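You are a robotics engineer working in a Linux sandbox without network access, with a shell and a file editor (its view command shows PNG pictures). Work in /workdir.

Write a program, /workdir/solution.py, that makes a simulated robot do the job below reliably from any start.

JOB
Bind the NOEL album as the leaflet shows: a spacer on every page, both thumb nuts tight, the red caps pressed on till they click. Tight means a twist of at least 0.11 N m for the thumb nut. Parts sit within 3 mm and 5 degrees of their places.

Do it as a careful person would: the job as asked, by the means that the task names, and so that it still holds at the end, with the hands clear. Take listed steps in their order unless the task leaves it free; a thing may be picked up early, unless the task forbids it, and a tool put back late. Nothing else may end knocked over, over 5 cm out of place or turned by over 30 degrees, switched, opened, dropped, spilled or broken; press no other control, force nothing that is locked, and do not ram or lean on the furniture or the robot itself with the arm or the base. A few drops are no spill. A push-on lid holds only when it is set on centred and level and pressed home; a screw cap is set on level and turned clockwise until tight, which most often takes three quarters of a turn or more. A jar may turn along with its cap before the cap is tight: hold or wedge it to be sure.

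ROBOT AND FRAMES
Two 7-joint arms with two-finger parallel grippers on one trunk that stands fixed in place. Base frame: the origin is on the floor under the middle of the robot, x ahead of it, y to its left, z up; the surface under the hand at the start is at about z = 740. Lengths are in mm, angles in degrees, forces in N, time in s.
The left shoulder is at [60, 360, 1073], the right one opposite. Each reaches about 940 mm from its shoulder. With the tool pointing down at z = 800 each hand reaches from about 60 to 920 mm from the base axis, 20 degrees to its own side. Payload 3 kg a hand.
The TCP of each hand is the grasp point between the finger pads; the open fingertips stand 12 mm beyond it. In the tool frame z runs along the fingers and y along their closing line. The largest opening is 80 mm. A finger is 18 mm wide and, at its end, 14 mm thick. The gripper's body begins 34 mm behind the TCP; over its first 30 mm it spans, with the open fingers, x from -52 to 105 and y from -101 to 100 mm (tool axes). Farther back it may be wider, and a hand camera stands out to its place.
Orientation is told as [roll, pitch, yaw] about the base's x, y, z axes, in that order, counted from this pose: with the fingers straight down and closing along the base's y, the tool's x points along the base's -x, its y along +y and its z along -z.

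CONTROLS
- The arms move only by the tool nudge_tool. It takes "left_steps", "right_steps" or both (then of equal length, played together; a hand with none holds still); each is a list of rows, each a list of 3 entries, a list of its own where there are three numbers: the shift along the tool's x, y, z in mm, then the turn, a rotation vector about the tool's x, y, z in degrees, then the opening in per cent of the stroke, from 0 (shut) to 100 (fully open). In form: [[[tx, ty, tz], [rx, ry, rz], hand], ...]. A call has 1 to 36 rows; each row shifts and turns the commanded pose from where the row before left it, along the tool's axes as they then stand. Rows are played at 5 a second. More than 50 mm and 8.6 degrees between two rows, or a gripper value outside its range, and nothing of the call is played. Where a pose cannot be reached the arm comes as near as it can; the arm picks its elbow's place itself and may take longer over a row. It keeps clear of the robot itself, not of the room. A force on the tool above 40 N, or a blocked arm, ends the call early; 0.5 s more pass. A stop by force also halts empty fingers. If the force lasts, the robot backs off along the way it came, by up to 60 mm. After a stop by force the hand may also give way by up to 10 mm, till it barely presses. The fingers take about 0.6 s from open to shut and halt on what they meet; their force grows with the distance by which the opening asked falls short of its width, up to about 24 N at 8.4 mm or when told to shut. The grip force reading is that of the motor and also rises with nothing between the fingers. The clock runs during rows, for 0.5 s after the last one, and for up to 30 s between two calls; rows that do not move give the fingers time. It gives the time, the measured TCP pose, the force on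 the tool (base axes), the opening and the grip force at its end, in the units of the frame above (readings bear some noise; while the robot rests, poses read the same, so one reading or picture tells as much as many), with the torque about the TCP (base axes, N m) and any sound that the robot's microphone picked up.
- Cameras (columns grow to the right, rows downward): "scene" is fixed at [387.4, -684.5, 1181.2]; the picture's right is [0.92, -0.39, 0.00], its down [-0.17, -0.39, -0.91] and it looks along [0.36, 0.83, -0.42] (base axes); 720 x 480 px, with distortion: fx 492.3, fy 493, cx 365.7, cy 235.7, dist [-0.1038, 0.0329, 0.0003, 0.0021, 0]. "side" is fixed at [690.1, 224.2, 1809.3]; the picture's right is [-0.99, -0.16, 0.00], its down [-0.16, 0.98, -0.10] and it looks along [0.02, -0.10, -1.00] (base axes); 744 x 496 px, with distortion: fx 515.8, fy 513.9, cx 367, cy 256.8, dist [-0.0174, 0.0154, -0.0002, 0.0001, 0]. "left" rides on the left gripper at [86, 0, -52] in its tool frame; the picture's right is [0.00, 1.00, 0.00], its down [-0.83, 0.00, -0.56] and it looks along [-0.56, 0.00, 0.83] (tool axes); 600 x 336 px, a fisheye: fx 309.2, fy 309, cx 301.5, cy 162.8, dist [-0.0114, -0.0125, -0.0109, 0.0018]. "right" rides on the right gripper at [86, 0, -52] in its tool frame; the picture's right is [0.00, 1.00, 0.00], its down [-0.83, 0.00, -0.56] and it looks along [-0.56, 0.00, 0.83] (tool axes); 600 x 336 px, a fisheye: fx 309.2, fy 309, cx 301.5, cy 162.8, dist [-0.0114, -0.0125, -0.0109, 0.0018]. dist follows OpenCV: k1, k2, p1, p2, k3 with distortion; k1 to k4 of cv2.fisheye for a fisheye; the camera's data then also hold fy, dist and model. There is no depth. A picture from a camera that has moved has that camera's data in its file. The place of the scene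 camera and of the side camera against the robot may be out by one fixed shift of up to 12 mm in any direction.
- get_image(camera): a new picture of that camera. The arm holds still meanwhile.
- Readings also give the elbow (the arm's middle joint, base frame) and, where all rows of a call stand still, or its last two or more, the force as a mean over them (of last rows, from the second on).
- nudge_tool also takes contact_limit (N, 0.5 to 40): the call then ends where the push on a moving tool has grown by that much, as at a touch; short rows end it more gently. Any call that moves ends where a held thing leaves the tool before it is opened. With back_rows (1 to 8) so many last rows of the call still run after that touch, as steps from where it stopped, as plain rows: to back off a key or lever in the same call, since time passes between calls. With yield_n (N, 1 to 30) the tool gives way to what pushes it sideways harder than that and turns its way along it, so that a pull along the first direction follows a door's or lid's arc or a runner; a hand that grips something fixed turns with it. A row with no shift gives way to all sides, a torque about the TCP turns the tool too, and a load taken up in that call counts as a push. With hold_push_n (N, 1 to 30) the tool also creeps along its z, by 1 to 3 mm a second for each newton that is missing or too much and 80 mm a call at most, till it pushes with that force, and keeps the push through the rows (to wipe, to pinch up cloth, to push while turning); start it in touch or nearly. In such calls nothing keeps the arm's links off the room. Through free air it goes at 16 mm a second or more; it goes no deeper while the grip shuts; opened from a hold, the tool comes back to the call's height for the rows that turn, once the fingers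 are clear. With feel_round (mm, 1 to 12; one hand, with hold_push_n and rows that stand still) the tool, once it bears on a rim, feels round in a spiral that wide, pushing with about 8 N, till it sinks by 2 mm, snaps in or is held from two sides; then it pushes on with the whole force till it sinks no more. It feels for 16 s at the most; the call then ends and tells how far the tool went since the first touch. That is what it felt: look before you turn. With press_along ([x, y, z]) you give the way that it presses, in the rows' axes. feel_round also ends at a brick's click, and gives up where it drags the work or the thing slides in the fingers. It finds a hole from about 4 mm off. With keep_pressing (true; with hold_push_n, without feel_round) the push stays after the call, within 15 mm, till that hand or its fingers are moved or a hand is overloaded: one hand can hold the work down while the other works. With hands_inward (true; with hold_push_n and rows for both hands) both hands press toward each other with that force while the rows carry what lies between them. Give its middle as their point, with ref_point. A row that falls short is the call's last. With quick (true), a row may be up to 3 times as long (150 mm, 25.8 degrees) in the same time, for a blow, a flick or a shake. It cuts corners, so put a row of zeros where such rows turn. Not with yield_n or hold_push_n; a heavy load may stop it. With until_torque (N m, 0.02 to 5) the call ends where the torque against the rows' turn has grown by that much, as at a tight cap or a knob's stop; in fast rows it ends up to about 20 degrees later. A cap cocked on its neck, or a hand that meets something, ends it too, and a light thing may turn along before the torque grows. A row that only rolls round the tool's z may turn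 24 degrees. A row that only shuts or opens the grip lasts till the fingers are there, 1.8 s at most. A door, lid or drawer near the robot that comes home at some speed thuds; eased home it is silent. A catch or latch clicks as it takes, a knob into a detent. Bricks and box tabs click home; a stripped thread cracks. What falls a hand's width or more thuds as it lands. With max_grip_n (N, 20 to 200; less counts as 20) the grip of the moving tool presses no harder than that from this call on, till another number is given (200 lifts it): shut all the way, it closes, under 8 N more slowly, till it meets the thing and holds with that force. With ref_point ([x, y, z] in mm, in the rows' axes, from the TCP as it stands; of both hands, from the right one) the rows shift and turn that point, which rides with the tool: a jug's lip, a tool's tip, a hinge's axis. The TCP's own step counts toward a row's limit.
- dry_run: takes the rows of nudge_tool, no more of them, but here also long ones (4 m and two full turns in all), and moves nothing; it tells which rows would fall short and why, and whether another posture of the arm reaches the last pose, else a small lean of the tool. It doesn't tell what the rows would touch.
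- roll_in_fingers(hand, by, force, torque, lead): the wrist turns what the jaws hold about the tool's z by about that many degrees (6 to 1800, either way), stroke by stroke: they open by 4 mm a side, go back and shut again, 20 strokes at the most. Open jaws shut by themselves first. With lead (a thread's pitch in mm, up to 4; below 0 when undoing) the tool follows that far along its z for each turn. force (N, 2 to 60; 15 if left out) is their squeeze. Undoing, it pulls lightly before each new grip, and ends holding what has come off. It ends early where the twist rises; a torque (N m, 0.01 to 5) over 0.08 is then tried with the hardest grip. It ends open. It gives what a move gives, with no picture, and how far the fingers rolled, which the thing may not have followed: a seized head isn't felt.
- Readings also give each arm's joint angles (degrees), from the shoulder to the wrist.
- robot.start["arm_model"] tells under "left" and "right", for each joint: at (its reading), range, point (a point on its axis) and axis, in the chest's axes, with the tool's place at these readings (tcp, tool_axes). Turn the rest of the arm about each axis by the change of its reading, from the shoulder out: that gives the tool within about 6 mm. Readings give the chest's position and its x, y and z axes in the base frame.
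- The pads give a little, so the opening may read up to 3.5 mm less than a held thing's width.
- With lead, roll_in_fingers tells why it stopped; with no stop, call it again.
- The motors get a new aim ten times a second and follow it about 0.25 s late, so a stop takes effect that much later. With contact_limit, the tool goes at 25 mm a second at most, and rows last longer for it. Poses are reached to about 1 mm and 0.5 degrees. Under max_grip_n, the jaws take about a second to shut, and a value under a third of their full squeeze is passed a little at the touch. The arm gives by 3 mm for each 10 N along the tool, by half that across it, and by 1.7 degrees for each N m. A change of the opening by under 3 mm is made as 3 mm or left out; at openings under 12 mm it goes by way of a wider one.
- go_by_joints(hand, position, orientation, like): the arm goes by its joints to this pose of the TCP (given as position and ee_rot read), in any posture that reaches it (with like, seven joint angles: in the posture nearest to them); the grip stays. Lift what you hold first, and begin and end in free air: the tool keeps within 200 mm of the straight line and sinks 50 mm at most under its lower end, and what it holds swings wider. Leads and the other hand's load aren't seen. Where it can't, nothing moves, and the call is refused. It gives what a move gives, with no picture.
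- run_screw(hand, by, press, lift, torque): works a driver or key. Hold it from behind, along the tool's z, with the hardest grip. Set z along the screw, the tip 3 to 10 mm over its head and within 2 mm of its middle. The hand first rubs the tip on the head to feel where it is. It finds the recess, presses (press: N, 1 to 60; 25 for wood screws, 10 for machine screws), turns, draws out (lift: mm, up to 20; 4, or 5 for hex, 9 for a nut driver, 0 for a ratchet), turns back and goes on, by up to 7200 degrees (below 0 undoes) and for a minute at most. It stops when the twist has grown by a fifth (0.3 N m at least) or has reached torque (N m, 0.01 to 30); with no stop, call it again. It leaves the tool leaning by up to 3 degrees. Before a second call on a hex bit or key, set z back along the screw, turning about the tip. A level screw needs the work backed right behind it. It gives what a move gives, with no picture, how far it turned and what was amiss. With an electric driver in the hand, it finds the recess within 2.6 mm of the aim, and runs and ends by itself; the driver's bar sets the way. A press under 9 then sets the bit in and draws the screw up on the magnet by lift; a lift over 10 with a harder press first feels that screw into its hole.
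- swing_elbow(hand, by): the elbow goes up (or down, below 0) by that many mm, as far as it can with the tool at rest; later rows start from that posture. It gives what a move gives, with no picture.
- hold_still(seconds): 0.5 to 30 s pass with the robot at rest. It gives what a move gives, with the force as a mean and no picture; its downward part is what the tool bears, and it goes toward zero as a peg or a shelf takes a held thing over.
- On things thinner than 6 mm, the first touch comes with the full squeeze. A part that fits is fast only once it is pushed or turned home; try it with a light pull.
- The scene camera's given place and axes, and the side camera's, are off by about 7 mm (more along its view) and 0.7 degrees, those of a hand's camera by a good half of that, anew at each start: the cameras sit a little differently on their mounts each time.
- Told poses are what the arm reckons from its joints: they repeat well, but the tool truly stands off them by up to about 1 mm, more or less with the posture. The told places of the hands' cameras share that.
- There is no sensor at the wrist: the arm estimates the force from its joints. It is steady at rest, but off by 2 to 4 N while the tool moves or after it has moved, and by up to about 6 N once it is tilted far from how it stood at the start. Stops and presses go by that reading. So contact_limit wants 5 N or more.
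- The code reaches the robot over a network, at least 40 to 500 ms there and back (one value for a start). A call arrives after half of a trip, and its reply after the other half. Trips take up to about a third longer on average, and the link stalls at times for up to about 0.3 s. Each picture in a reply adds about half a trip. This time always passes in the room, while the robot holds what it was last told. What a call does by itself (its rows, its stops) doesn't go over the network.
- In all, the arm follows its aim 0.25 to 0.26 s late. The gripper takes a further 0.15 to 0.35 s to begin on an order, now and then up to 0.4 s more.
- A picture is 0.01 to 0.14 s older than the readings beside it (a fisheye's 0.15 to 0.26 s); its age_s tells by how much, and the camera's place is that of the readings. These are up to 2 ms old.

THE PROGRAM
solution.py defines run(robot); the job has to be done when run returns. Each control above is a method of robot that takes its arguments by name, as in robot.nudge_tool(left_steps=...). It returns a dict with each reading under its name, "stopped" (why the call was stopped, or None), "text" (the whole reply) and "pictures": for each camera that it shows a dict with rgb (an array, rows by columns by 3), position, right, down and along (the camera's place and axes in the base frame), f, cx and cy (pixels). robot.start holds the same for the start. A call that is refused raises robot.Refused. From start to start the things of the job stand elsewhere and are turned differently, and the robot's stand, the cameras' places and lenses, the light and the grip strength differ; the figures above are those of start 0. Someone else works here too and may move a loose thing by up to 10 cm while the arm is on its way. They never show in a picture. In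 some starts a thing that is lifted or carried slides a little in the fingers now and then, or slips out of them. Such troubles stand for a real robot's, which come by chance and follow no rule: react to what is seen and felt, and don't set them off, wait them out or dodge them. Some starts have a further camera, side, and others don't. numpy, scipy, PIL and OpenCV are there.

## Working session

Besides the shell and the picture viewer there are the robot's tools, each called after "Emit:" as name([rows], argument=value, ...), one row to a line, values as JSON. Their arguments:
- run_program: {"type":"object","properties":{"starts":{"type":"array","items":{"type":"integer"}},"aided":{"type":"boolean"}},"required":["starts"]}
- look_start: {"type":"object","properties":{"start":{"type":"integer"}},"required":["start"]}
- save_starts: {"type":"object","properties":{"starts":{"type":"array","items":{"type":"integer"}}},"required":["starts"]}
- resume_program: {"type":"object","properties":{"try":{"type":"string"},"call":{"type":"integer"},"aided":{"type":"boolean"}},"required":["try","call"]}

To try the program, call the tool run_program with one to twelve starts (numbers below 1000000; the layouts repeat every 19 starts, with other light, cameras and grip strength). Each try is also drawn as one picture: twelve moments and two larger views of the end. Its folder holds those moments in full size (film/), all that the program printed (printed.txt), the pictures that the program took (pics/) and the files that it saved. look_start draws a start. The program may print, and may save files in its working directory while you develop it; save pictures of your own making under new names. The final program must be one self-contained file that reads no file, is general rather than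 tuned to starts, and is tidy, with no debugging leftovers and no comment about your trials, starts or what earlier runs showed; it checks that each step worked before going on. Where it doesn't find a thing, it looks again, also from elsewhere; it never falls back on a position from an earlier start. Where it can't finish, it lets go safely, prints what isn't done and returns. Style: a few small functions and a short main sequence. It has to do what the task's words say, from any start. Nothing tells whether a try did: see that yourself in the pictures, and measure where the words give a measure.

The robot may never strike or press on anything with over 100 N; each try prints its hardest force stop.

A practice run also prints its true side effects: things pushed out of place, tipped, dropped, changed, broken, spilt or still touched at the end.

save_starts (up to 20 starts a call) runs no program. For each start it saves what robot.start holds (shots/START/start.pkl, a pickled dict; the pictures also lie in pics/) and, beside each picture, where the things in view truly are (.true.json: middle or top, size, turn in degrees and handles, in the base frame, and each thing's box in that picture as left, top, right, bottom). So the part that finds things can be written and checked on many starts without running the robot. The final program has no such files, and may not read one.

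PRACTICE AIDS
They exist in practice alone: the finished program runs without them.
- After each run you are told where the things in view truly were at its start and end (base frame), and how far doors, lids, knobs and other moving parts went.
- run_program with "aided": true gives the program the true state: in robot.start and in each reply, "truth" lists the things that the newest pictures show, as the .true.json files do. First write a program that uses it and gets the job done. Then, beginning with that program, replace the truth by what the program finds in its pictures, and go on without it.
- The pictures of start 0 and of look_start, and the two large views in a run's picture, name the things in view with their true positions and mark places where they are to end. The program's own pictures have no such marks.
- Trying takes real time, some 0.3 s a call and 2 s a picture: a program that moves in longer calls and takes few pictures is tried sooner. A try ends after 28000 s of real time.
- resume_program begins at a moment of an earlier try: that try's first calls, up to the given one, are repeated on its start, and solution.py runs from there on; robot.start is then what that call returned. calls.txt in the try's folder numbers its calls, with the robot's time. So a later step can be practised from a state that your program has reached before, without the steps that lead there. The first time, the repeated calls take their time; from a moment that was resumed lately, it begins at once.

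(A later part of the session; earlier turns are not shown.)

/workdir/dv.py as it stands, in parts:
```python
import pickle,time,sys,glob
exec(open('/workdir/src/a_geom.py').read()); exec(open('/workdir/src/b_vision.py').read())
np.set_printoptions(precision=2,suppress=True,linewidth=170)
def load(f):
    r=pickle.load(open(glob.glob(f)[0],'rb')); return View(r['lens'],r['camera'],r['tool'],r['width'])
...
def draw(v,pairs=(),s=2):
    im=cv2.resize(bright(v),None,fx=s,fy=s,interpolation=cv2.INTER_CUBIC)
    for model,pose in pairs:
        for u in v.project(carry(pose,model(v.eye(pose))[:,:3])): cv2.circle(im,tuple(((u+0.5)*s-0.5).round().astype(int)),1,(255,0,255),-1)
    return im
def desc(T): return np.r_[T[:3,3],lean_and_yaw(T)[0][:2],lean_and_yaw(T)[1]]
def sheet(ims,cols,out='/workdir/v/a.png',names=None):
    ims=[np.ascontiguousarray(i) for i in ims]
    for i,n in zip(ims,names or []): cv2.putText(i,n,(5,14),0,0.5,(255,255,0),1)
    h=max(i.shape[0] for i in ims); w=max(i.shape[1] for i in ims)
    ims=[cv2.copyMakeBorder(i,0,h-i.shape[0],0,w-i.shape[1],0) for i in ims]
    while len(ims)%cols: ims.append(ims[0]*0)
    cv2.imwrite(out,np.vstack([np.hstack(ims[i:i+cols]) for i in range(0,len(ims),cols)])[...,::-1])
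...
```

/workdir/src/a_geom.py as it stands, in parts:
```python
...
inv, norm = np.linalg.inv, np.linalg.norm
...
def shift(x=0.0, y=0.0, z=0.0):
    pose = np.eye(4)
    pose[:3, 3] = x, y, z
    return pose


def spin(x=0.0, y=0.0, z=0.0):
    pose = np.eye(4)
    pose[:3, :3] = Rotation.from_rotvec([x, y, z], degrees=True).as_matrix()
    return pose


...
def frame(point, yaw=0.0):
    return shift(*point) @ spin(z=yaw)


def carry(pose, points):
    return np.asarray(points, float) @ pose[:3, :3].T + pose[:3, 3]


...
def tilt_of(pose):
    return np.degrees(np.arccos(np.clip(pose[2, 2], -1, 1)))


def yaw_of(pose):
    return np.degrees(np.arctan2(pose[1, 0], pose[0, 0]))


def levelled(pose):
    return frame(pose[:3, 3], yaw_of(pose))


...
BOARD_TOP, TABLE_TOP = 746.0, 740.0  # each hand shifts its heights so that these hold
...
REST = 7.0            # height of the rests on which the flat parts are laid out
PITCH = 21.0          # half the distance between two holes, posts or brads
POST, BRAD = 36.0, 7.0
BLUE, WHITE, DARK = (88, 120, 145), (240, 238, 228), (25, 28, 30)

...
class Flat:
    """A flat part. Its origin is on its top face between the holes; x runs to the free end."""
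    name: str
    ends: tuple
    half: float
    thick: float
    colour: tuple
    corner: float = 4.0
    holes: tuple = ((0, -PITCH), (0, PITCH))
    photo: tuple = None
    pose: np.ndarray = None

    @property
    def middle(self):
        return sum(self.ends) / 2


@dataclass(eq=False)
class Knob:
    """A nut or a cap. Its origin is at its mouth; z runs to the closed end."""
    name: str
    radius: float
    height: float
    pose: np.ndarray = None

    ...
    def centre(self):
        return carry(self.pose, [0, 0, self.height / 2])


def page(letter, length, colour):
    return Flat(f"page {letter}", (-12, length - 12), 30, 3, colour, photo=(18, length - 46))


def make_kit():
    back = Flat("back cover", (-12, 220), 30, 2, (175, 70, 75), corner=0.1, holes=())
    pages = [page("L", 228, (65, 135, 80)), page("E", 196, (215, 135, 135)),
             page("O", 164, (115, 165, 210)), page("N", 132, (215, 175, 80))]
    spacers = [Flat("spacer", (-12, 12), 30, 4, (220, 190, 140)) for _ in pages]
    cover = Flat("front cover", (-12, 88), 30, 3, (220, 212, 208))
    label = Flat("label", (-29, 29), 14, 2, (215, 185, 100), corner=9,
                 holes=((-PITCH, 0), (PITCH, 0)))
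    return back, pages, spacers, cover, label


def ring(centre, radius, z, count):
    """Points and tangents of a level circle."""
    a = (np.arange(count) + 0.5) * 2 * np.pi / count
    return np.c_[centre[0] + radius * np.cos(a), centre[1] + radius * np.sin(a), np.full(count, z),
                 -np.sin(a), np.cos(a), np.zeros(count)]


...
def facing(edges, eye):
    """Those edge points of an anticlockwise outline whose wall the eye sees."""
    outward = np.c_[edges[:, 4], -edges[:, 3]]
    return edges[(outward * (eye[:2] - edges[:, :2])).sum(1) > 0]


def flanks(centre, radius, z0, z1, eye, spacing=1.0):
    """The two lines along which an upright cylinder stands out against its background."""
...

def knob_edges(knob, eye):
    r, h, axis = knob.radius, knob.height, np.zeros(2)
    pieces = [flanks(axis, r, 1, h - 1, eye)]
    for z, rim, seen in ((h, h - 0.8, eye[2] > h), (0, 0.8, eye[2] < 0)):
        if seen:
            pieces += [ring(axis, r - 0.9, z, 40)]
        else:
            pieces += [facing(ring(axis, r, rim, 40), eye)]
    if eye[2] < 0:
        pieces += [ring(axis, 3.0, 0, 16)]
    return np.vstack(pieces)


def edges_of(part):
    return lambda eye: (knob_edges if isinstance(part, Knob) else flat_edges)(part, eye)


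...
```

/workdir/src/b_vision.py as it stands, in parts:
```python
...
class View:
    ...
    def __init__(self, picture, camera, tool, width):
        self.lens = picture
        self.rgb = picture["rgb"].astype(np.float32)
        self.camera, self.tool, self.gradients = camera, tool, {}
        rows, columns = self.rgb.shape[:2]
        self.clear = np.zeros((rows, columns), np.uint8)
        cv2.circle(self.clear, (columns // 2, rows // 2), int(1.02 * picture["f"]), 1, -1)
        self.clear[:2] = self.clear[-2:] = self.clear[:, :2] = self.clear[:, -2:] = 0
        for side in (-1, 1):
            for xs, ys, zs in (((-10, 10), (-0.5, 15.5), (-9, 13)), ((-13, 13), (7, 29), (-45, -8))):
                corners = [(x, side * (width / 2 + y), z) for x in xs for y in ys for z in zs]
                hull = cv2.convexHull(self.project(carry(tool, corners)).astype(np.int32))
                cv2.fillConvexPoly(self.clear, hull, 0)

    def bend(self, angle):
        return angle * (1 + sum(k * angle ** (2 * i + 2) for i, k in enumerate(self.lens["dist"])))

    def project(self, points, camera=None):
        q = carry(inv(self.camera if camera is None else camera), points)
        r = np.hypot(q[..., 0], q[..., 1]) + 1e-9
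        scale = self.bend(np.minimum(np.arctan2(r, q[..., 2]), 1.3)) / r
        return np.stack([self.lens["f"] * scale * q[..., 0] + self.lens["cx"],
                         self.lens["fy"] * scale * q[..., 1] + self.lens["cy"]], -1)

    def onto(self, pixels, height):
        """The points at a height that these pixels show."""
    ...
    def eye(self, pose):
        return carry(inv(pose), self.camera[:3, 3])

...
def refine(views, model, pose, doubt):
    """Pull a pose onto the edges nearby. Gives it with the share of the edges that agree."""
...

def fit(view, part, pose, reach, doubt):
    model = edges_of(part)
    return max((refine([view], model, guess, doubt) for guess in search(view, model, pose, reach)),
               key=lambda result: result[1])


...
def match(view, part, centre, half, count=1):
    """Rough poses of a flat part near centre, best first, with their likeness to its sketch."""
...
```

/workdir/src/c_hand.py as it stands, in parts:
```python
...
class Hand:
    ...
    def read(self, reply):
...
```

```bash
cd /workdir; cat > t11.py <<'E'
from dv import *
ims=[];names=[]
for s in (1,11,12):
    for n in (1,2,3,4):
        ims.append(draw(load(f'runs/008_start{s}/00{n}_*'),(),1)); names.append(f'{s}:{n}')
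sheet([ims[i] for i in (0,1,2,3,6,7,10,11)],2,names=[names[i] for i in (0,1,2,3,6,7,10,11)])
ims=[];names=[]
for s in (1,3,5,9,11,12):
    for n in (5,6,7,8):
        v=load(f'runs/008_start{s}/00{n}_*'); ims.append(cv2.resize(v.rgb[110:240,235:365].astype(np.uint8),None,fx=1.8,fy=1.8,interpolation=cv2.INTER_CUBIC)); names.append(f'{s}:{n}')
sheet(ims,8,'v/b.png',names)
E
python3 t11.py
```

```text
(no output)
```

View /workdir/v/a.png

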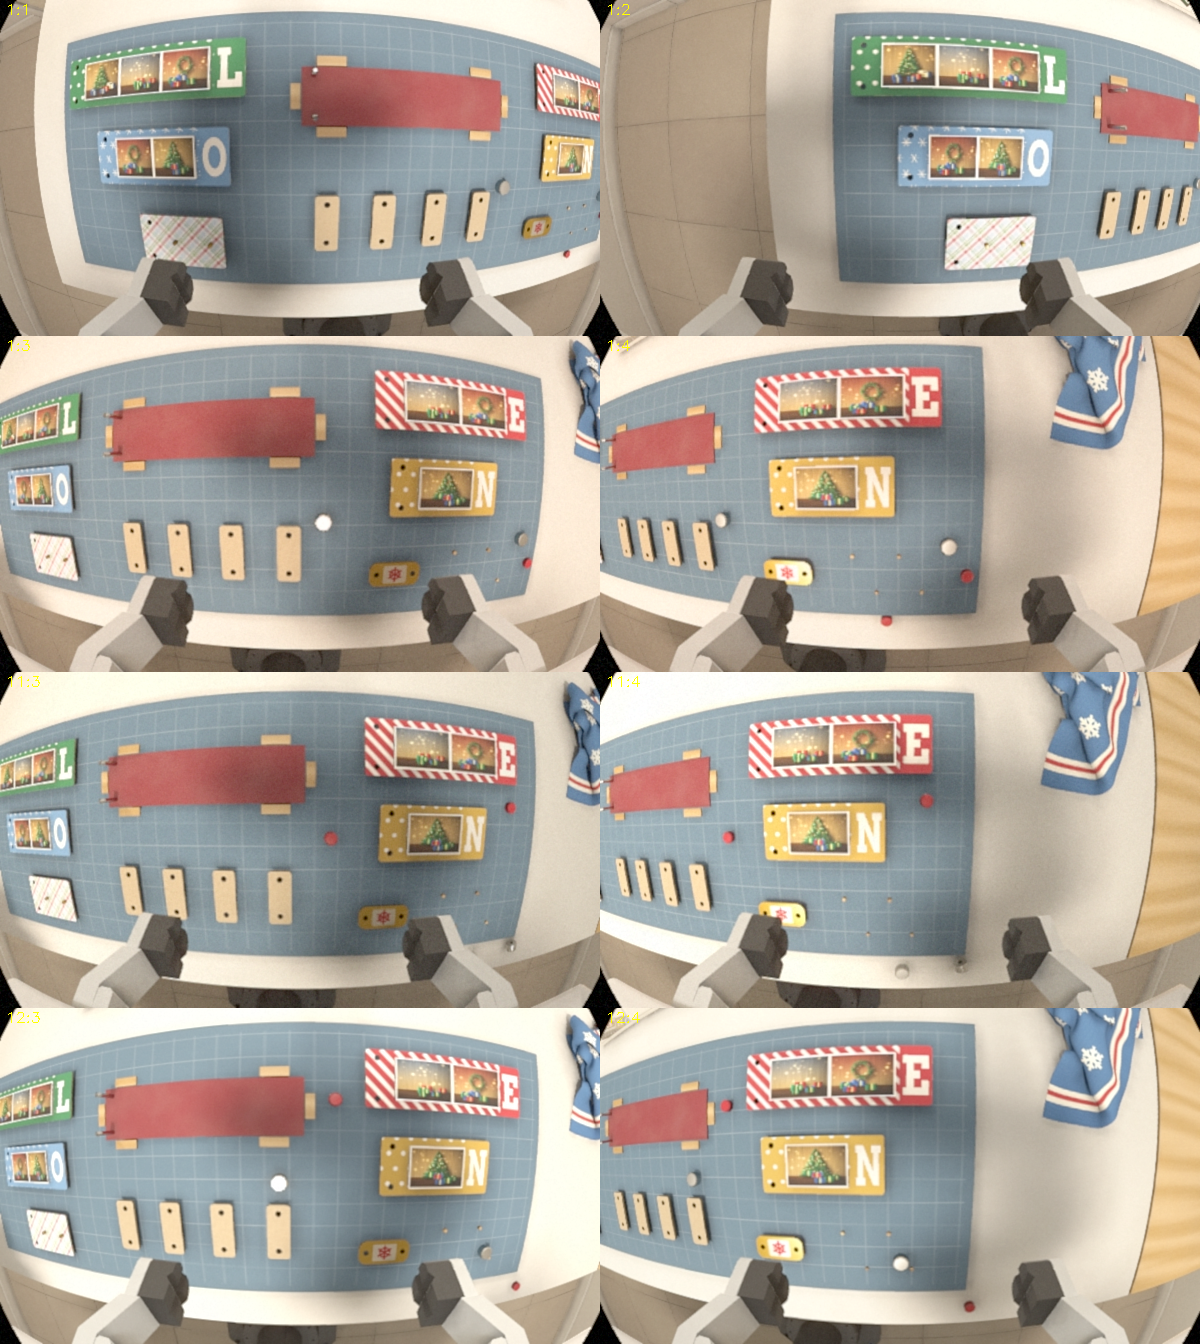

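View /workdir/v/b.png

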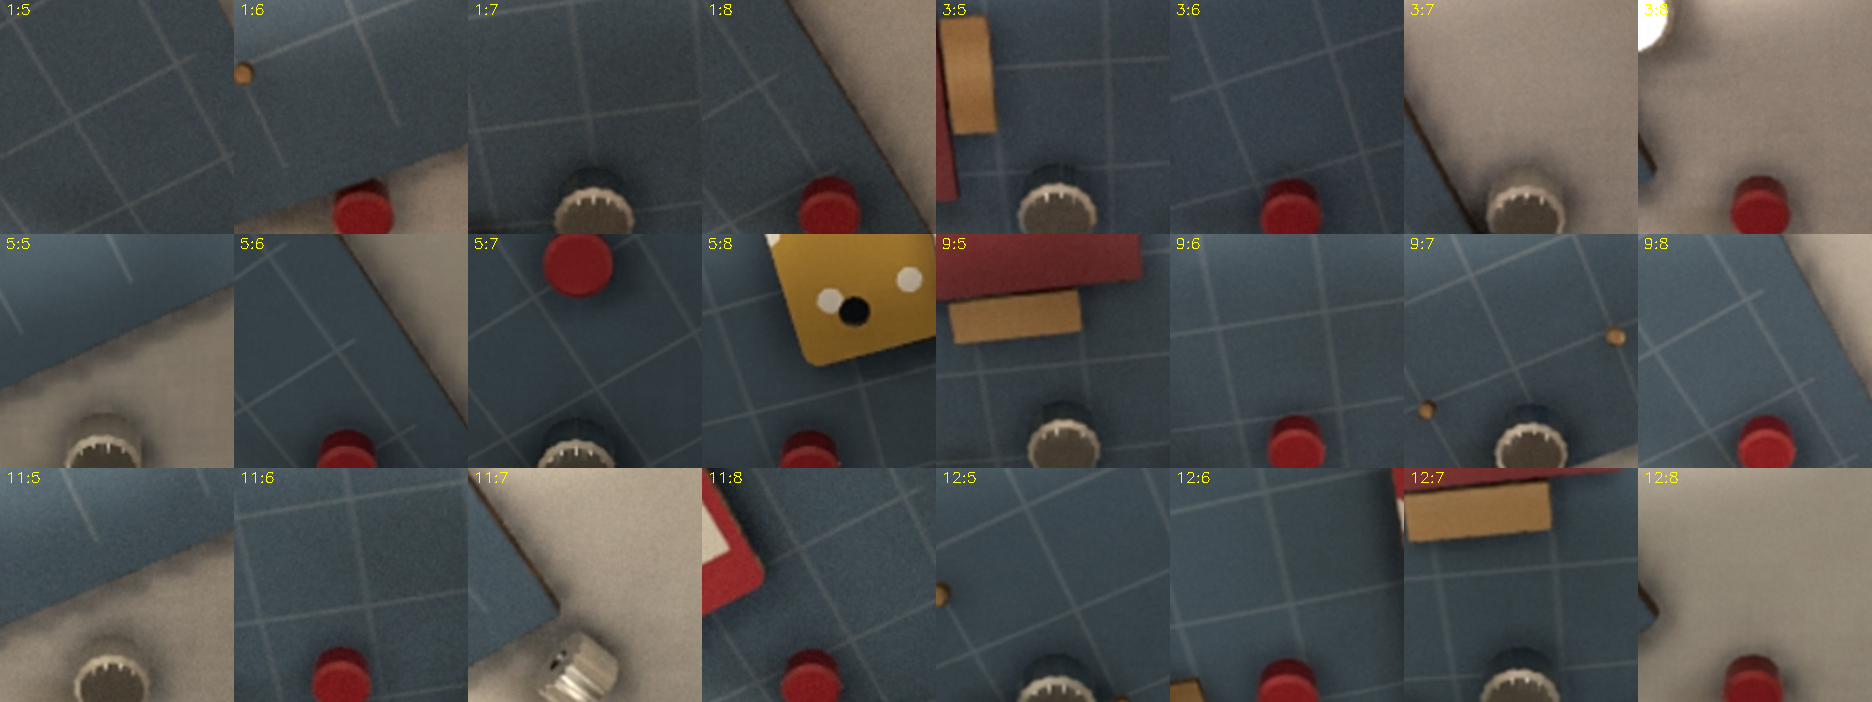

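```bash
cd /workdir; cat > t11.py <<'E'
from dv import *
ims=[];names=[]
for s,n in ((1,7),(3,7),(5,5),(9,5),(11,7),(1,6),(12,6),(11,8)):
    v=load(f'runs/008_start{s}/00{n}_*'); c=v.rgb[195:275,260:340]; c=(np.clip(c/np.percentile(c,99.5),0,1)**0.7*255).astype(np.uint8); ims.append(cv2.resize(c,None,fx=5,fy=5,interpolation=cv2.INTER_CUBIC)); names.append(f'{s}:{n}')
sheet(ims,4,'v/b.png',names)
E
python3 t11.py
```

```text
(no output)
```

View /workdir/v/b.png

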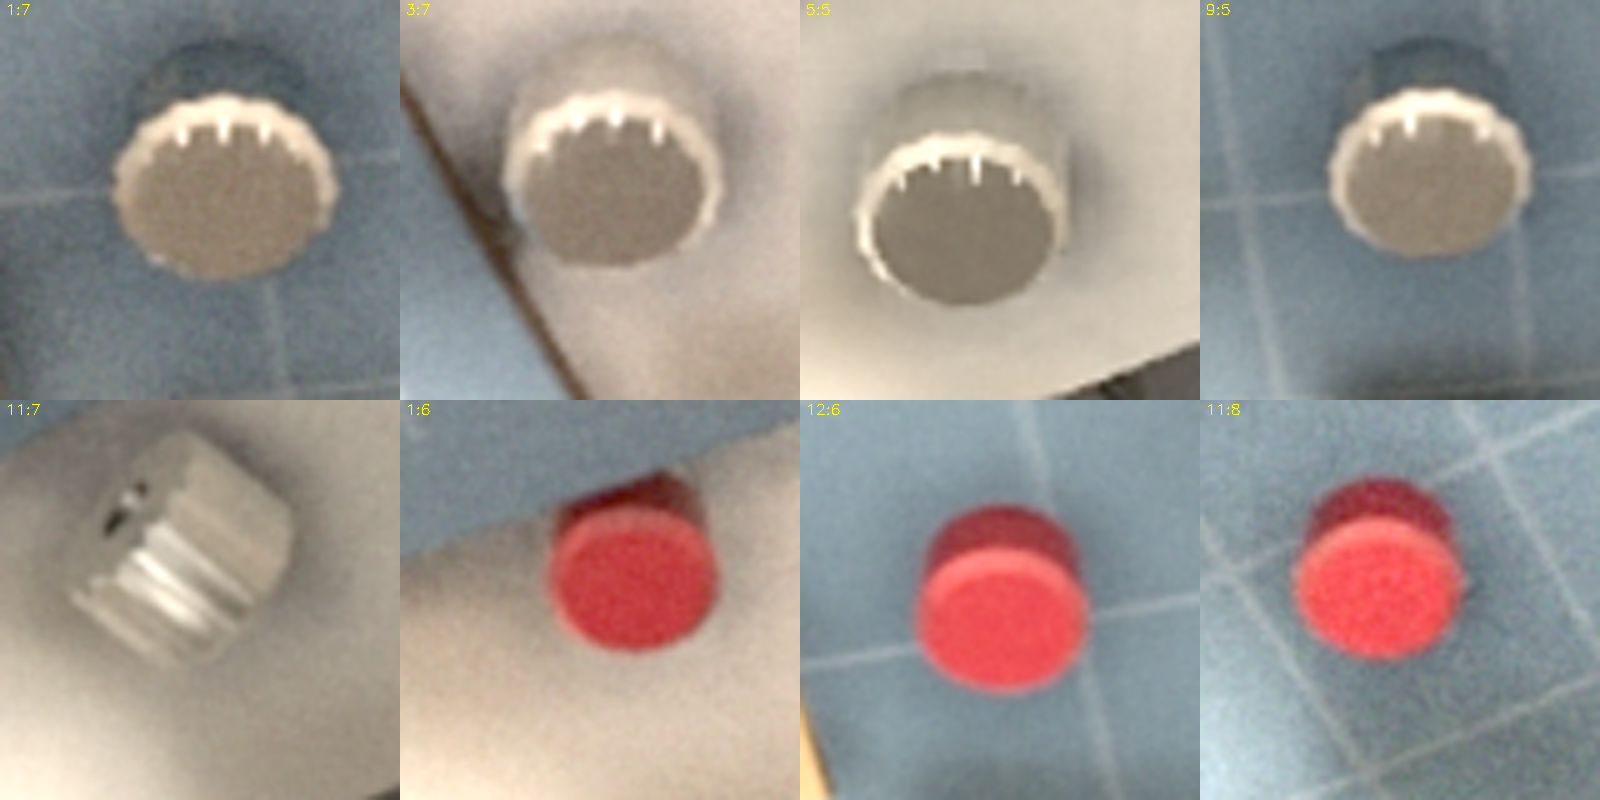

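```bash
cd /workdir; python3 - <<'E'
import re
s=open('src/a_geom.py').read()
s=s.replace('''    @property
    def middle(self):
        return sum(self.ends) / 2
''','''    @property
    def middle(self):
        return sum(self.ends) / 2

    @property
    def centre(self):
        return carry(self.pose, [self.middle, 0, 0])

    def boxes(self):
        """Boxes that cover the part, each as x from, x to, y from, y to and top."""
        return [(*self.ends, -self.half, self.half, 0), *self.raised]
''')
s=s.replace('''    photo: tuple = None
    pose: np.ndarray = None
''','''    photo: tuple = None
    raised: tuple = ()
    pose: np.ndarray = None
''')
s=s.replace('''        return carry(self.pose, [0, 0, self.height / 2])
''','''        return carry(self.pose, [0, 0, self.height / 2])

    @property
    def upright(self):
        return tilt_of(self.pose) < 20
''')
s=s.replace('''    return Flat(f"page {letter}", (-12, length - 12), 30, 3, colour, photo=(18, length - 46))''',
'''    photo = (18, length - 46)
    return Flat(f"page {letter}", (-12, length - 12), 30, 3, colour, photo=photo, raised=[(*photo, -22, 22, 3)])''')
s=s.replace('''    back = Flat("back cover", (-12, 220), 30, 2, (175, 70, 75), corner=0.1, holes=())
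''','''    jig = [(4, 34, -41, 41, 1.2), (174, 204, -41, 41, 1.2), (-23, 231, -13, 13, 1.2)]
    posts = [(-3, 3, y - 3, y + 3, POST) for y in (-PITCH, PITCH)]
    back = Flat("back cover", (-12, 220), 30, 2, (175, 70, 75), corner=0.1, holes=(), raised=jig + posts)
''')
s=s.replace('''    cover = Flat("front cover", (-12, 88), 30, 3, (220, 212, 208))
''','''    cover = Flat("front cover", (-12, 88), 30, 3, (220, 212, 208), raised=[(x - 3, x + 3, -3, 3, BRAD) for x in BRADS])
''')
s=s.replace('''POST, BRAD = 36.0, 7.0
''','''POST, BRAD = 36.0, 7.0  # their heights
BRADS = (32.0, 74.0)  # how far the brads stand from the front cover's holes
''')
a=s.index('def knob_edges'); b=s.index('def edges_of')
s=s[:a]+'''def knob_edges(knob, eye):
    r, h, axis, bevel = knob.radius, knob.height, np.zeros(2), 0.14 * knob.radius
    pieces = [flanks(axis, r, 1, h - bevel, eye), facing(ring(axis, r, h - bevel, 40), eye)]
    if eye[2] > h:
        pieces += [ring(axis, r - bevel, h, 48)]
    if eye[2] < 0:
        pieces += [ring(axis, r - 0.3, 0, 48), ring(axis, 2.7, 0, 16)]
    else:
        pieces += [facing(ring(axis, r, 0.3, 24), eye)]
    return np.vstack(pieces)


'''+s[b:]
open('src/a_geom.py','w').write(s)
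E
cat > t12.py <<'E'
from dv import *
nut,cap=Knob('nut',8.5,12),Knob('cap',7,9)
ims=[];names=[]
for s in (1,3,5,9,11,12):
    tr=pickle.load(open(f'runs/008_start{s}/truth.pkl','rb'))
    for n,t in enumerate(tr[:4]):
        v=load(f'runs/008_start{s}/00{n+5}_*'); k=nut if 'nut' in t['name'] else cap
        c=np.array(t['centre'],float); fl=746 if c[2]>749 else 740
        t0=time.time()
        T,q=fit(v,k,frame((c[0]+3,c[1]-2,fl)),(6,6,0,0,0,0),(5,5,1.5,.1,.1,.1))
        print(s,t['name'],t['tilt'],T[:3,3]-[c[0],c[1],fl],round(q,2),round(time.time()-t0,2))
        im=draw(v,[(edges_of(k),T)],3); ims.append(im[195*3:275*3,260*3:340*3]); names.append(f'{s}:{n}')
sheet(ims,8,'v/b.png',names)
# pegs
def plan(v,c,half,z,res=0.2):
    im,ok,pts=v.plan(frame((*c,z)),half,res); im=(np.clip(im/np.percentile(im,99.5),0,1)**0.7*255).astype(np.uint8)
    for k in range(-200,201,10):
        i=int((k+half[0])/res); j=int((k+half[1])/res)
        if 0<=i<im.shape[0]: im[i,:12 if k else 40]=(255,0,255)
        if 0<=j<im.shape[1]: im[:12 if k else 40,j]=(255,0,255)
    return im
sheet([plan(load(f'runs/008_start{s}/00{n}_*'),(660,y0-315),(50,50),746,0.25) for s,n,y0 in ((1,6,35),(9,7,35),(9,8,35),(12,5,35),(12,4,35),(5,4,-15),(3,4,135),(11,5,35))],4)
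E
python3 t12.py
```

```text
1 thumb nut 0 [-4.95 -6.65 -0.13] 0.24 0.1
1 brad cap 0 [-1.47  1.3  -1.47] 0.64 0.08
1 thumb nut 0 [-0.37  1.69  0.24] 0.68 0.06
1 brad cap 0 [-0.59  1.93 -0.6 ] 0.73 0.08
3 thumb nut 0 [ 0.34 -0.35 -0.17] 0.74 0.07
3 brad cap 0 [-0.13 -0.11 -0.9 ] 0.7 0.04
3 thumb nut 0 [ 0.66 -0.32  0.02] 0.74 0.07
3 brad cap 0 [-0.74 -0.26 -1.31] 0.68 0.06
5 thumb nut 0 [ 0.41 -0.16  0.09] 0.83 0.08
5 brad cap 0 [-0.32  0.23 -0.55] 0.76 0.05
5 thumb nut 0 [ 0.29 -0.21  0.23] 0.74 0.05
5 brad cap 0 [-0.46  0.22 -0.83] 0.74 0.05
9 thumb nut 0 [ 0.6   1.21 -0.43] 0.74 0.08
9 brad cap 0 [ 0.12  1.22 -0.7 ] 0.77 0.05
9 thumb nut 0 [ 1.02  0.98 -0.93] 0.75 0.04
9 brad cap 0 [ 1.02  1.31 -0.39] 0.78 0.07
11 thumb nut 0 [ 0.72  0.55 -0.18] 0.76 0.05
11 brad cap 0 [-0.29  1.05 -0.84] 0.73 0.04
11 thumb nut 90 [-0.42 -3.39 -0.07] 0.41 0.09
11 brad cap 0 [-0.18  1.16 -0.99] 0.75 0.04
12 thumb nut 0 [ 0.89  0.65 -0.66] 0.74 0.07
12 brad cap 0 [ 0.06  0.33 -0.66] 0.75 0.04
12 thumb nut 0 [ 1.05  0.35 -0.03] 0.74 0.05
12 brad cap 0 [ 0.32  0.5  -1.52] 0.65 0.04
```

View /workdir/v/a.png

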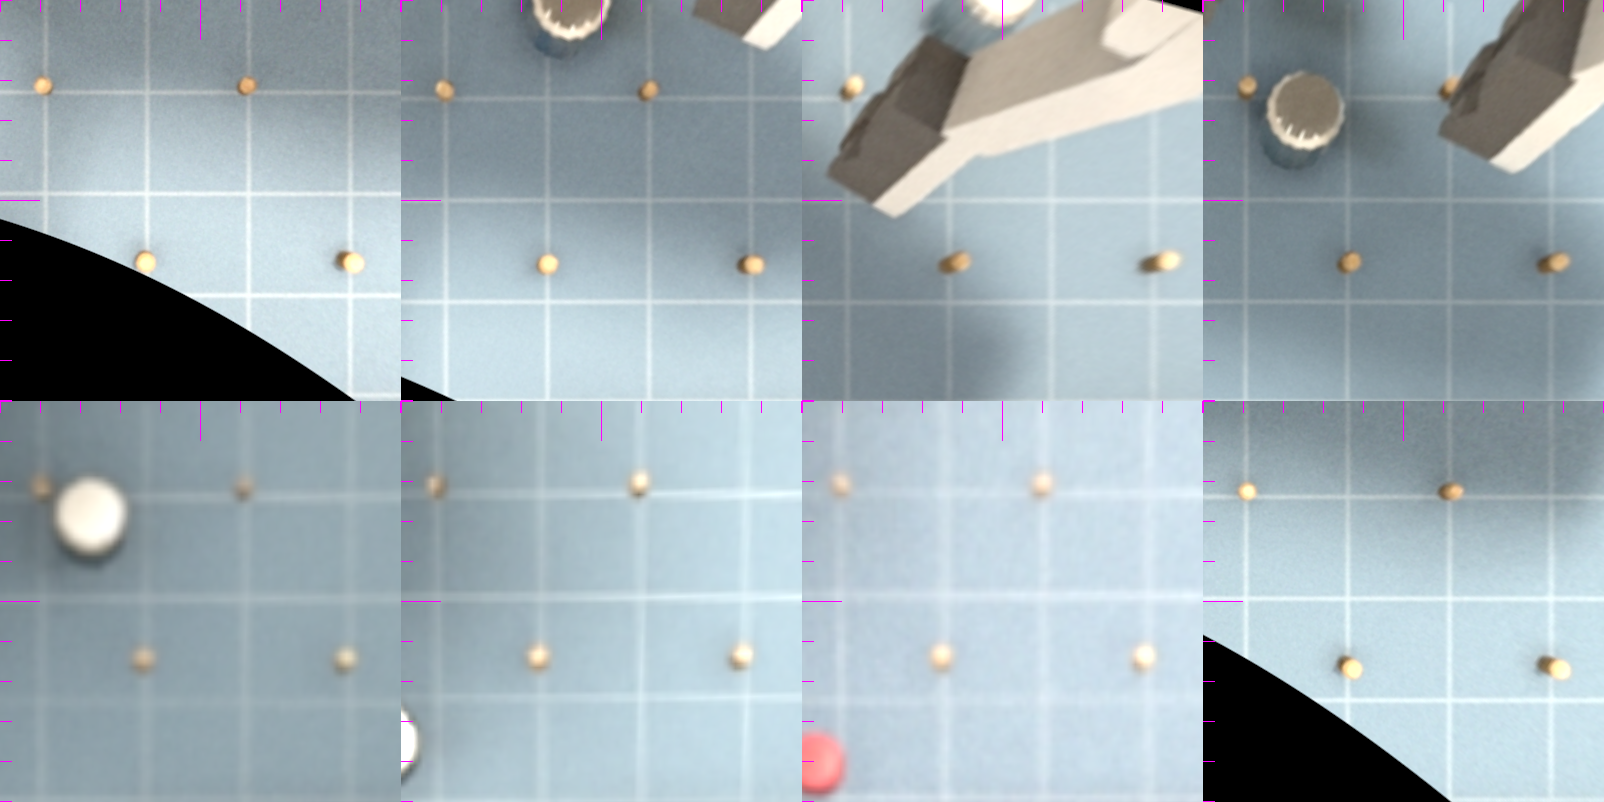

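```bash
cd /workdir; python3 - <<'E'
s=open('src/a_geom.py').read()
s=s.replace('''        return tilt_of(self.pose) < 20
''','''        return tilt_of(self.pose) < 20

    def posed(self, point, yaw, tilt, clear=0.0):
        """Its pose over a point of the floor, with the closed end tilted toward yaw."""
        rise = self.height / 2 * abs(np.cos(np.radians(tilt))) + self.radius * np.sin(np.radians(tilt))
        return frame(point, yaw) @ shift(z=rise + clear) @ spin(y=tilt) @ shift(z=-self.height / 2)
''')
s=s.replace('''BLUE, WHITE''','''PEGS = ((355, -117), (305, -117), (330, -74), (280, -74))  # on the board, from its middle
BLUE, WHITE''')
open('src/a_geom.py','w').write(s)

s=open('src/b_vision.py').read()
s=s.replace('''            for xs, ys, zs in (((-10, 10), (-0.5, 15.5), (-9, 13)), ((-13, 13), (7, 29), (-45, -8))):
                corners = [(x, side * (width / 2 + y), z) for x in xs for y in ys for z in zs]
                hull = cv2.convexHull(self.project(carry(tool, corners)).astype(np.int32))
                cv2.fillConvexPoly(self.clear, hull, 0)
''','''            for xs, ys, zs in (((-10, 10), (-0.5, 15.5), (-9, 13)), ((-13, 13), (7, 29), (-45, -8))):
                self.hide(tool, xs, side * np.add(ys, width / 2), zs)

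    def hide(self, pose, xs, ys, zs):
        """Leave out what a box covers."""
        points = list(itertools.product(np.linspace(*xs, 8), np.linspace(*ys, 4), zs))
        cv2.fillConvexPoly(self.clear, cv2.convexHull(self.project(carry(pose, points)).astype(np.int32)), 0)
''')
s=s.replace('''def fit(view, part, pose, reach, doubt):
    model = edges_of(part)
    return''','''def fit(view, model, pose, reach, doubt):
    return''')
s+='''

def blobs(view, pose, half, taken):
    """Small things that stand out from the bare board or table, as (strength, point, is red)."""
    image, valid, points = view.plan(pose, half, 1.0)
    free = valid & ~taken(points)
    colours = np.log(image + 15)
    filled = np.where(free[..., None], colours, colours[tuple(ndimage.distance_transform_edt(
        ~ndimage.binary_erosion(free, iterations=3), return_distances=False, return_indices=True))])
    odd = filled - (cv2.medianBlur(((filled - 2.5) * 80).astype(np.uint8), 45) / 80 + 2.506)
    strange = np.minimum(np.abs(odd.mean(2)) + 3 * odd.std(2), 0.35)
    strength = cv2.GaussianBlur(strange, (0, 0), 4.5) - cv2.GaussianBlur(strange, (0, 0), 11)
    red = cv2.GaussianBlur(colours[..., 0] - colours[..., 1], (0, 0), 2.5) > 0.4
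    tops = (strength == ndimage.maximum_filter(strength, 17)) & (strength > 0.02) & ndimage.binary_erosion(free, iterations=4)
    return list(zip(strength[tops], points[tops], red[tops]))
'''
open('src/b_vision.py','w').write(s)
E
cat > src/d_bench.py <<'E'


# ------------------------------------------------------------------ the bench

def box_corners(pose, box, margin):
    x0, x1, y0, y1, top = box
    return carry(pose, [(x0 - margin, y0 - margin, top), (x1 + margin, y0 - margin, top),
                        (x1 + margin, y1 + margin, top), (x0 - margin, y1 + margin, top)])


def covers_of(part, margin):
    """Level polygons that cover a part from above."""
    if isinstance(part, Flat):
        return [box_corners(part.pose, box, margin) for box in part.boxes()]
    radius = part.radius if part.upright else np.hypot(part.radius, part.height / 2)
    top = part.centre[2] + (part.height / 2 if part.upright else part.radius)
    return [ring(part.centre, radius + margin, top, 16)[:, :3]]


def relief(polygons):
    """A function that tells the height of the highest polygon, or of the table, at any points."""
    heights, corner = np.full((900, 2000), TABLE_TOP, np.float32), np.array([300, -1000])
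    for polygon in sorted(polygons, key=lambda p: p[:, 2].max()):
        cells = np.round(16 * (polygon[:, :2] - corner))[:, ::-1].astype(np.int32)
        cv2.fillConvexPoly(heights, cells, polygon[:, 2].max(), shift=4)

    def height(points):
        cells = np.clip(np.round(points[..., :2] - corner).astype(int), 0, np.subtract(heights.shape, 1))
        return heights[cells[..., 0], cells[..., 1]]
    return height


class Bench:
    """What is known about the things on the table."""

    def __init__(self, pose):
        self.board = Flat("board", (-420, 420), 150, 6, BLUE, corner=0.1, holes=(), pose=pose,
                          raised=[(x - 2, x + 2, y - 2, y + 2, 4) for x, y in PEGS])
        self.back, self.pages, self.spacers, self.cover, self.label = make_kit()
        self.flats = [self.back, *self.pages, self.cover, *self.spacers, self.label]
        self.nuts = [Knob("thumb nut", 8.5, 12) for _ in range(2)]
        self.caps = [Knob("cap", 7, 9) for _ in range(2)]
        self.knobs = self.nuts + self.caps
        self.rests, self.bound = [], [self.back]

    def known(self, without=()):
        return [part for part in self.flats + self.knobs if part.pose is not None and part not in without]

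    def ground(self, without=(), margin=1.5):
        parts = [self.board, *self.rests, *self.known(without)]
        return relief([polygon for part in parts for polygon in covers_of(part, margin)])

    def floor(self, point):
        """The point of the board or the table under a point."""
        x, y, _ = carry(inv(self.board.pose), point)
        return np.r_[point[:2], BOARD_TOP if abs(x) < self.board.ends[1] and abs(y) < self.board.half else TABLE_TOP]

    def taken(self, margin, without=()):
        """A function that tells which points lie on or beside a known thing."""
        polygons = [p for part in self.rests + self.known(without) for p in covers_of(part, margin)]
        height = relief(polygons + covers_of(self.board, 2)[1:])
        return lambda points: height(points) > TABLE_TOP

    def note_rests(self):
        """The flat parts lie on rests, which stay behind when they are taken."""
        for part in self.flats[1:]:
            if part.pose is not None and part.pose[2, 3] > BOARD_TOP + REST:
                x, y = (6, 13) if part in self.spacers else (0.35 * np.ptp(part.ends), part.half - 8)
                pose = frame((*part.centre[:2], BOARD_TOP + REST), yaw_of(part.pose))
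                self.rests.append(Flat(part.name, (-x, x), y, REST, BLUE, pose=pose))

    def find_flats(self, views, wanted):
        """Give the wanted flat parts their poses from pictures taken from above."""
        found = []
        for part in {part.name: part for part in wanted}.values():
            count = 2 + sum(part.name == other.name for other in self.flats)
            height = BOARD_TOP + part.thick + REST * (part is not self.back)
            for view in views:
                centre = view.onto([view.lens["cx"], view.lens["cy"]], height)
                for likeness, rough in match(view, part, centre, 290, count):
                    if likeness > 0.35 and self.near(carry(rough, [part.middle, 0, 0])):
                        pose, agreed = fit(view, edges_of(part), rough, (4, 4, 0, 0, 0, 3), (4, 4, 3, 0.3, 0.3, 3))
                        range_ = norm(view.eye(pose @ shift(part.middle))[:2])
                        found.append((likeness + agreed - range_ / 1500, part.name, pose))
        for score, name, pose in sorted(found, key=lambda f: -f[0]):
            part = next((part for part in wanted if part.name == name and part.pose is None), None)
            if part and score > 0.85 and not self.overlaps(part, pose):
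                part.pose = levelled(pose)

    def near(self, point):
        """Whether a point lies on the board or on the table beside it, short of the leaflet."""
        x, y, _ = carry(inv(self.board.pose), point)
        return abs(x) < self.board.ends[1] + 110 and -self.board.half - 45 < y < self.board.half + 12

    def overlaps(self, part, pose):
        line_points = carry(pose, [(x, 0, 0) for x in np.linspace(part.ends[0] + 6, part.ends[1] - 6, 12)])
        height = relief([covers_of(other, 0)[0] for other in self.known(self.knobs)])
        return (height(line_points) > TABLE_TOP).mean() > 0.3

    def knob_spots(self, views):
        """Where unknown nuts and caps may be, likeliest first, as (point, is red)."""
        found, taken = [], self.taken(4)
        for view in views:
            centre = view.onto([view.lens["cx"], view.lens["cy"]], BOARD_TOP + 6)
            found += [(strength - norm(point[:2] - centre[:2]) / 5000, point, red)
                      for strength, point, red in blobs(view, frame(centre), (260, 300), taken) if self.near(point)]
        spots = []
        for strength, point, red in sorted(found, key=lambda f: -f[0]):
            if all(norm(point[:2] - other[:2]) > 13 for other, _, _ in spots):
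                spots.append((self.floor(point), red, strength))
        return spots
E
cat > t12.py <<'E'
from dv import *
exec(open('src/d_bench.py').read())
for s in (1,3,5,9,11,12):
    y0={3:135,5:-15}.get(s,35); t0=time.time()
    tr=pickle.load(open(f'runs/008_start{s}/truth.pkl','rb'))
    vs=[load(f'runs/008_start{s}/00{n}_*') for n in (1,2,3,4)]
    b=Bench(frame((756,y0-8,746),-87))
    pose,q=fit(vs[0],edges_of(b.board),b.board.pose,(16,16,0,0,0,0),(9,9,.5,.1,.1,3)); print(desc(pose),q)
    b.board.pose=frame((752,y0-3,746),-90)
    pose,q=refine(vs,edges_of(b.board),b.board.pose,(9,9,.5,.1,.1,1)); print(desc(pose),q); b.board.pose=pose
    b.find_flats(vs,b.flats); b.note_rests()
    print(s,' '.join('%s%s'%(p.name[-4:],None if p.pose is None else np.round(np.r_[p.centre-[0,y0,750],yaw_of(p.pose)]).astype(int).tolist()) for p in b.flats),round(time.time()-t0,1))
    for p,red,st in b.knob_spots(vs)[:8]:
        d=[norm(p[:2]-t['centre'][:2]) for t in tr]; k=int(np.argmin(d))
        print('   ',p,red,round(st,3),tr[k]['name'] if d[k]<12 else '',round(d[k],1))
E
python3 t12.py
```

```text
[750.77  35.35 744.76   0.04  -0.01 -90.04] 0.970190771423635
[750.16  35.26 744.28   0.1    0.07 -90.09] 0.8917792467701576
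1 over[809, 2, -1, 90] ge L[840, 285, 7, -90] ge E[839, -275, 6, -90] ge O[751, 270, 7, -90] ge N[750, -259, 6, -90] over[656, 250, 7, -90] acer[681, 91, 8, 90] acer[680, -88, 8, 90] acer[680, -27, 7, 90] acer[681, 30, 7, 90] abel[654, -203, 4, 90] 49.1
    [713.97 -88.06 746.  ] False 0.154 thumb nut 1.9
    [ 686.66 -346.86  746.  ] False 0.145 thumb nut 0.4
    [892.54 446.18 746.  ] False 0.127  565.1
    [611.54 448.18 746.  ] False 0.125  547.8
    [ 890.66 -375.86  746.  ] False 0.124  205.7
    [ 596.66 -279.86  740.  ] True 0.121 brad cap 3.7
    [ 608.66 -376.86  746.  ] False 0.114  44.0
    [ 651.66 -368.86  746.  ] True 0.096 brad cap 0.4
[741.26 134.9  745.68   0.03   0.05 -88.87] 0.4319255536520164
[749.01 135.09 744.99  -0.06   0.01 -89.81] 0.7734768653962988
3 over[808, 1, -1, 90] ge L[838, 285, 7, -90] ge E[840, -274, 8, -90] ge O[748, 271, 7, -90] ge N[751, -260, 7, -90] over[654, 251, 8, -90] acer[680, -90, 8, 90] acer[680, -30, 7, 90] acer[678, 91, 8, 90] acer[678, 31, 7, 90] abel[655, -206, 5, 90] 44.2
    [ 702.2  -225.99  746.  ] True 0.159 brad cap 0.2
    [778.73  -4.1  746.  ] False 0.136 thumb nut 0.3
    [608.04 546.95 746.  ] False 0.134  576.9
    [ 589.2  -301.99  740.  ] True 0.129 brad cap 6.3
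    [889.04 546.95 746.  ] False 0.128  561.8
    [ 892.2  -276.99  746.  ] False 0.125  196.9
    [ 611.2  -276.99  746.  ] False 0.101  33.2
    [ 808.2  -365.99  740.  ] False 0.075  175.7
[750.71 -15.44 745.05   0.    -0.01 -89.91] 0.9770537684203234
[750.42 -15.5  745.12  -0.06  -0.06 -89.93] 0.913677081414148
5 over[810, -1, -1, 90] ge L[841, 285, 7, -90] ge E[841, -274, 8, -90] ge O[751, 270, 6, -90] ge N[750, -260, 6, -90] over[656, 250, 8, -90] acer[680, -90, 7, 90] acer[681, 90, 7, 90] acer[681, 29, 7, 90] acer[680, -30, 6, 90] abel[655, -206, 5, 90] 44.7
    [ 698.35 -383.8   746.  ] False 0.151 thumb nut 0.9
    [ 738.35 -408.8   746.  ] True 0.144 brad cap 1.6
    [ 695.35 -202.8   746.  ] True 0.134 brad cap 0.9
    [891.82 396.88 746.  ] False 0.13  630.4
    [ 892.35 -427.8   746.  ] False 0.126  156.6
    [609.82 395.88 746.  ] False 0.125  603.9
    [ 611.35 -428.8   746.  ] False 0.124  98.0
    [ 809.35 -516.8   740.  ] False 0.081  130.7
[748.1   35.67 744.74   0.08   0.   -90.14] 0.968012735337961
[750.07  36.18 745.17  -0.01   0.11 -89.86] 0.7217810666964471
9 over[811, 2, -1, 90] ge L[838, 286, 7, -90] ge E[840, -274, 8, -90] ge O[749, 271, 7, -90] ge N[752, -258, 7, -90] over[654, 251, 8, -90] acer[681, -88, 7, 90] acer[681, -28, 7, 90] acer[679, 91, 8, 90] acer[678, 30, 7, 90] abel[656, -204, 6, 90] 42.3
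    [742.72 -57.29 746.  ] False 0.158 thumb nut 1.9
    [ 728.72 -103.29  746.  ] True 0.158 brad cap 1.9
    [ 892.69 -375.34  746.  ] False 0.126  243.4
    [889.46 446.67 746.  ] False 0.125  526.7
    [607.46 447.67 746.  ] False 0.124  524.2
    [ 650.69 -355.34  746.  ] True 0.121 brad cap 1.8
    [ 610.69 -375.34  746.  ] False 0.12  43.4
    [ 618.69 -290.34  746.  ] False 0.111 thumb nut 3.7
[737.17  33.68 745.74  -0.     0.01 -87.82] 0.3511220114283856
[750.77  34.43 744.59  -0.04   0.12 -89.97] 0.8871783352662985
11 over[810, -1, 0, 90] ge L[840, 284, 7, -90] ge E[840, -273, 9, -90] ge O[751, 269, 6, -90] ge N[751, -259, 7, -90] over[656, 249, 7, -90] acer[681, -89, 8, 90] acer[680, 88, 7, 90] acer[681, -29, 7, 90] acer[680, 28, 6, 90] abel[656, -204, 5, 90] 39.2
    [ 745.62 -107.2   746.  ] True 0.154 brad cap 1.8
    [ 782.91 -332.4   746.  ] True 0.136 brad cap 1.1
    [891.93 445.53 746.  ] False 0.129  573.0
    [609.93 445.53 746.  ] False 0.127  569.5
    [ 892.91 -376.4   746.  ] False 0.125  119.1
    [ 607.91 -376.4   746.  ] False 0.089  22.2
    [ 808.91 -464.4   740.  ] False 0.078  134.1
    [ 847.91 -474.4   740.  ] False 0.068  156.0
[749.63  33.44 745.33  -0.09   0.01 -89.71] 0.9766451765618965
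[750.36  34.51 744.73  -0.1    0.03 -89.87] 0.8259315219375735
12 over[811, 0, -1, 90] ge L[839, 284, 7, -90] ge E[840, -274, 9, -90] ge O[750, 269, 7, -90] ge N[751, -260, 7, -90] over[655, 249, 8, -90] acer[681, -90, 8, 90] acer[680, 89, 8, 90] acer[681, -29, 7, 90] acer[680, 28, 7, 90] abel[656, -204, 5, 90] 38.9
    [733.63 -55.79 746.  ] False 0.161 thumb nut 0.7
    [ 817.63 -111.79  746.  ] True 0.142 brad cap 0.7
    [890.35 446.55 746.  ] False 0.13  526.6
    [608.35 444.55 746.  ] False 0.13  515.8
    [ 892.42 -377.47  746.  ] False 0.129  258.9
    [ 643.42 -307.47  746.  ] False 0.122 thumb nut 0.7
    [ 611.42 -377.47  746.  ] False 0.118  40.1
    [ 581.42 -389.47  740.  ] True 0.116 brad cap 7.8
```

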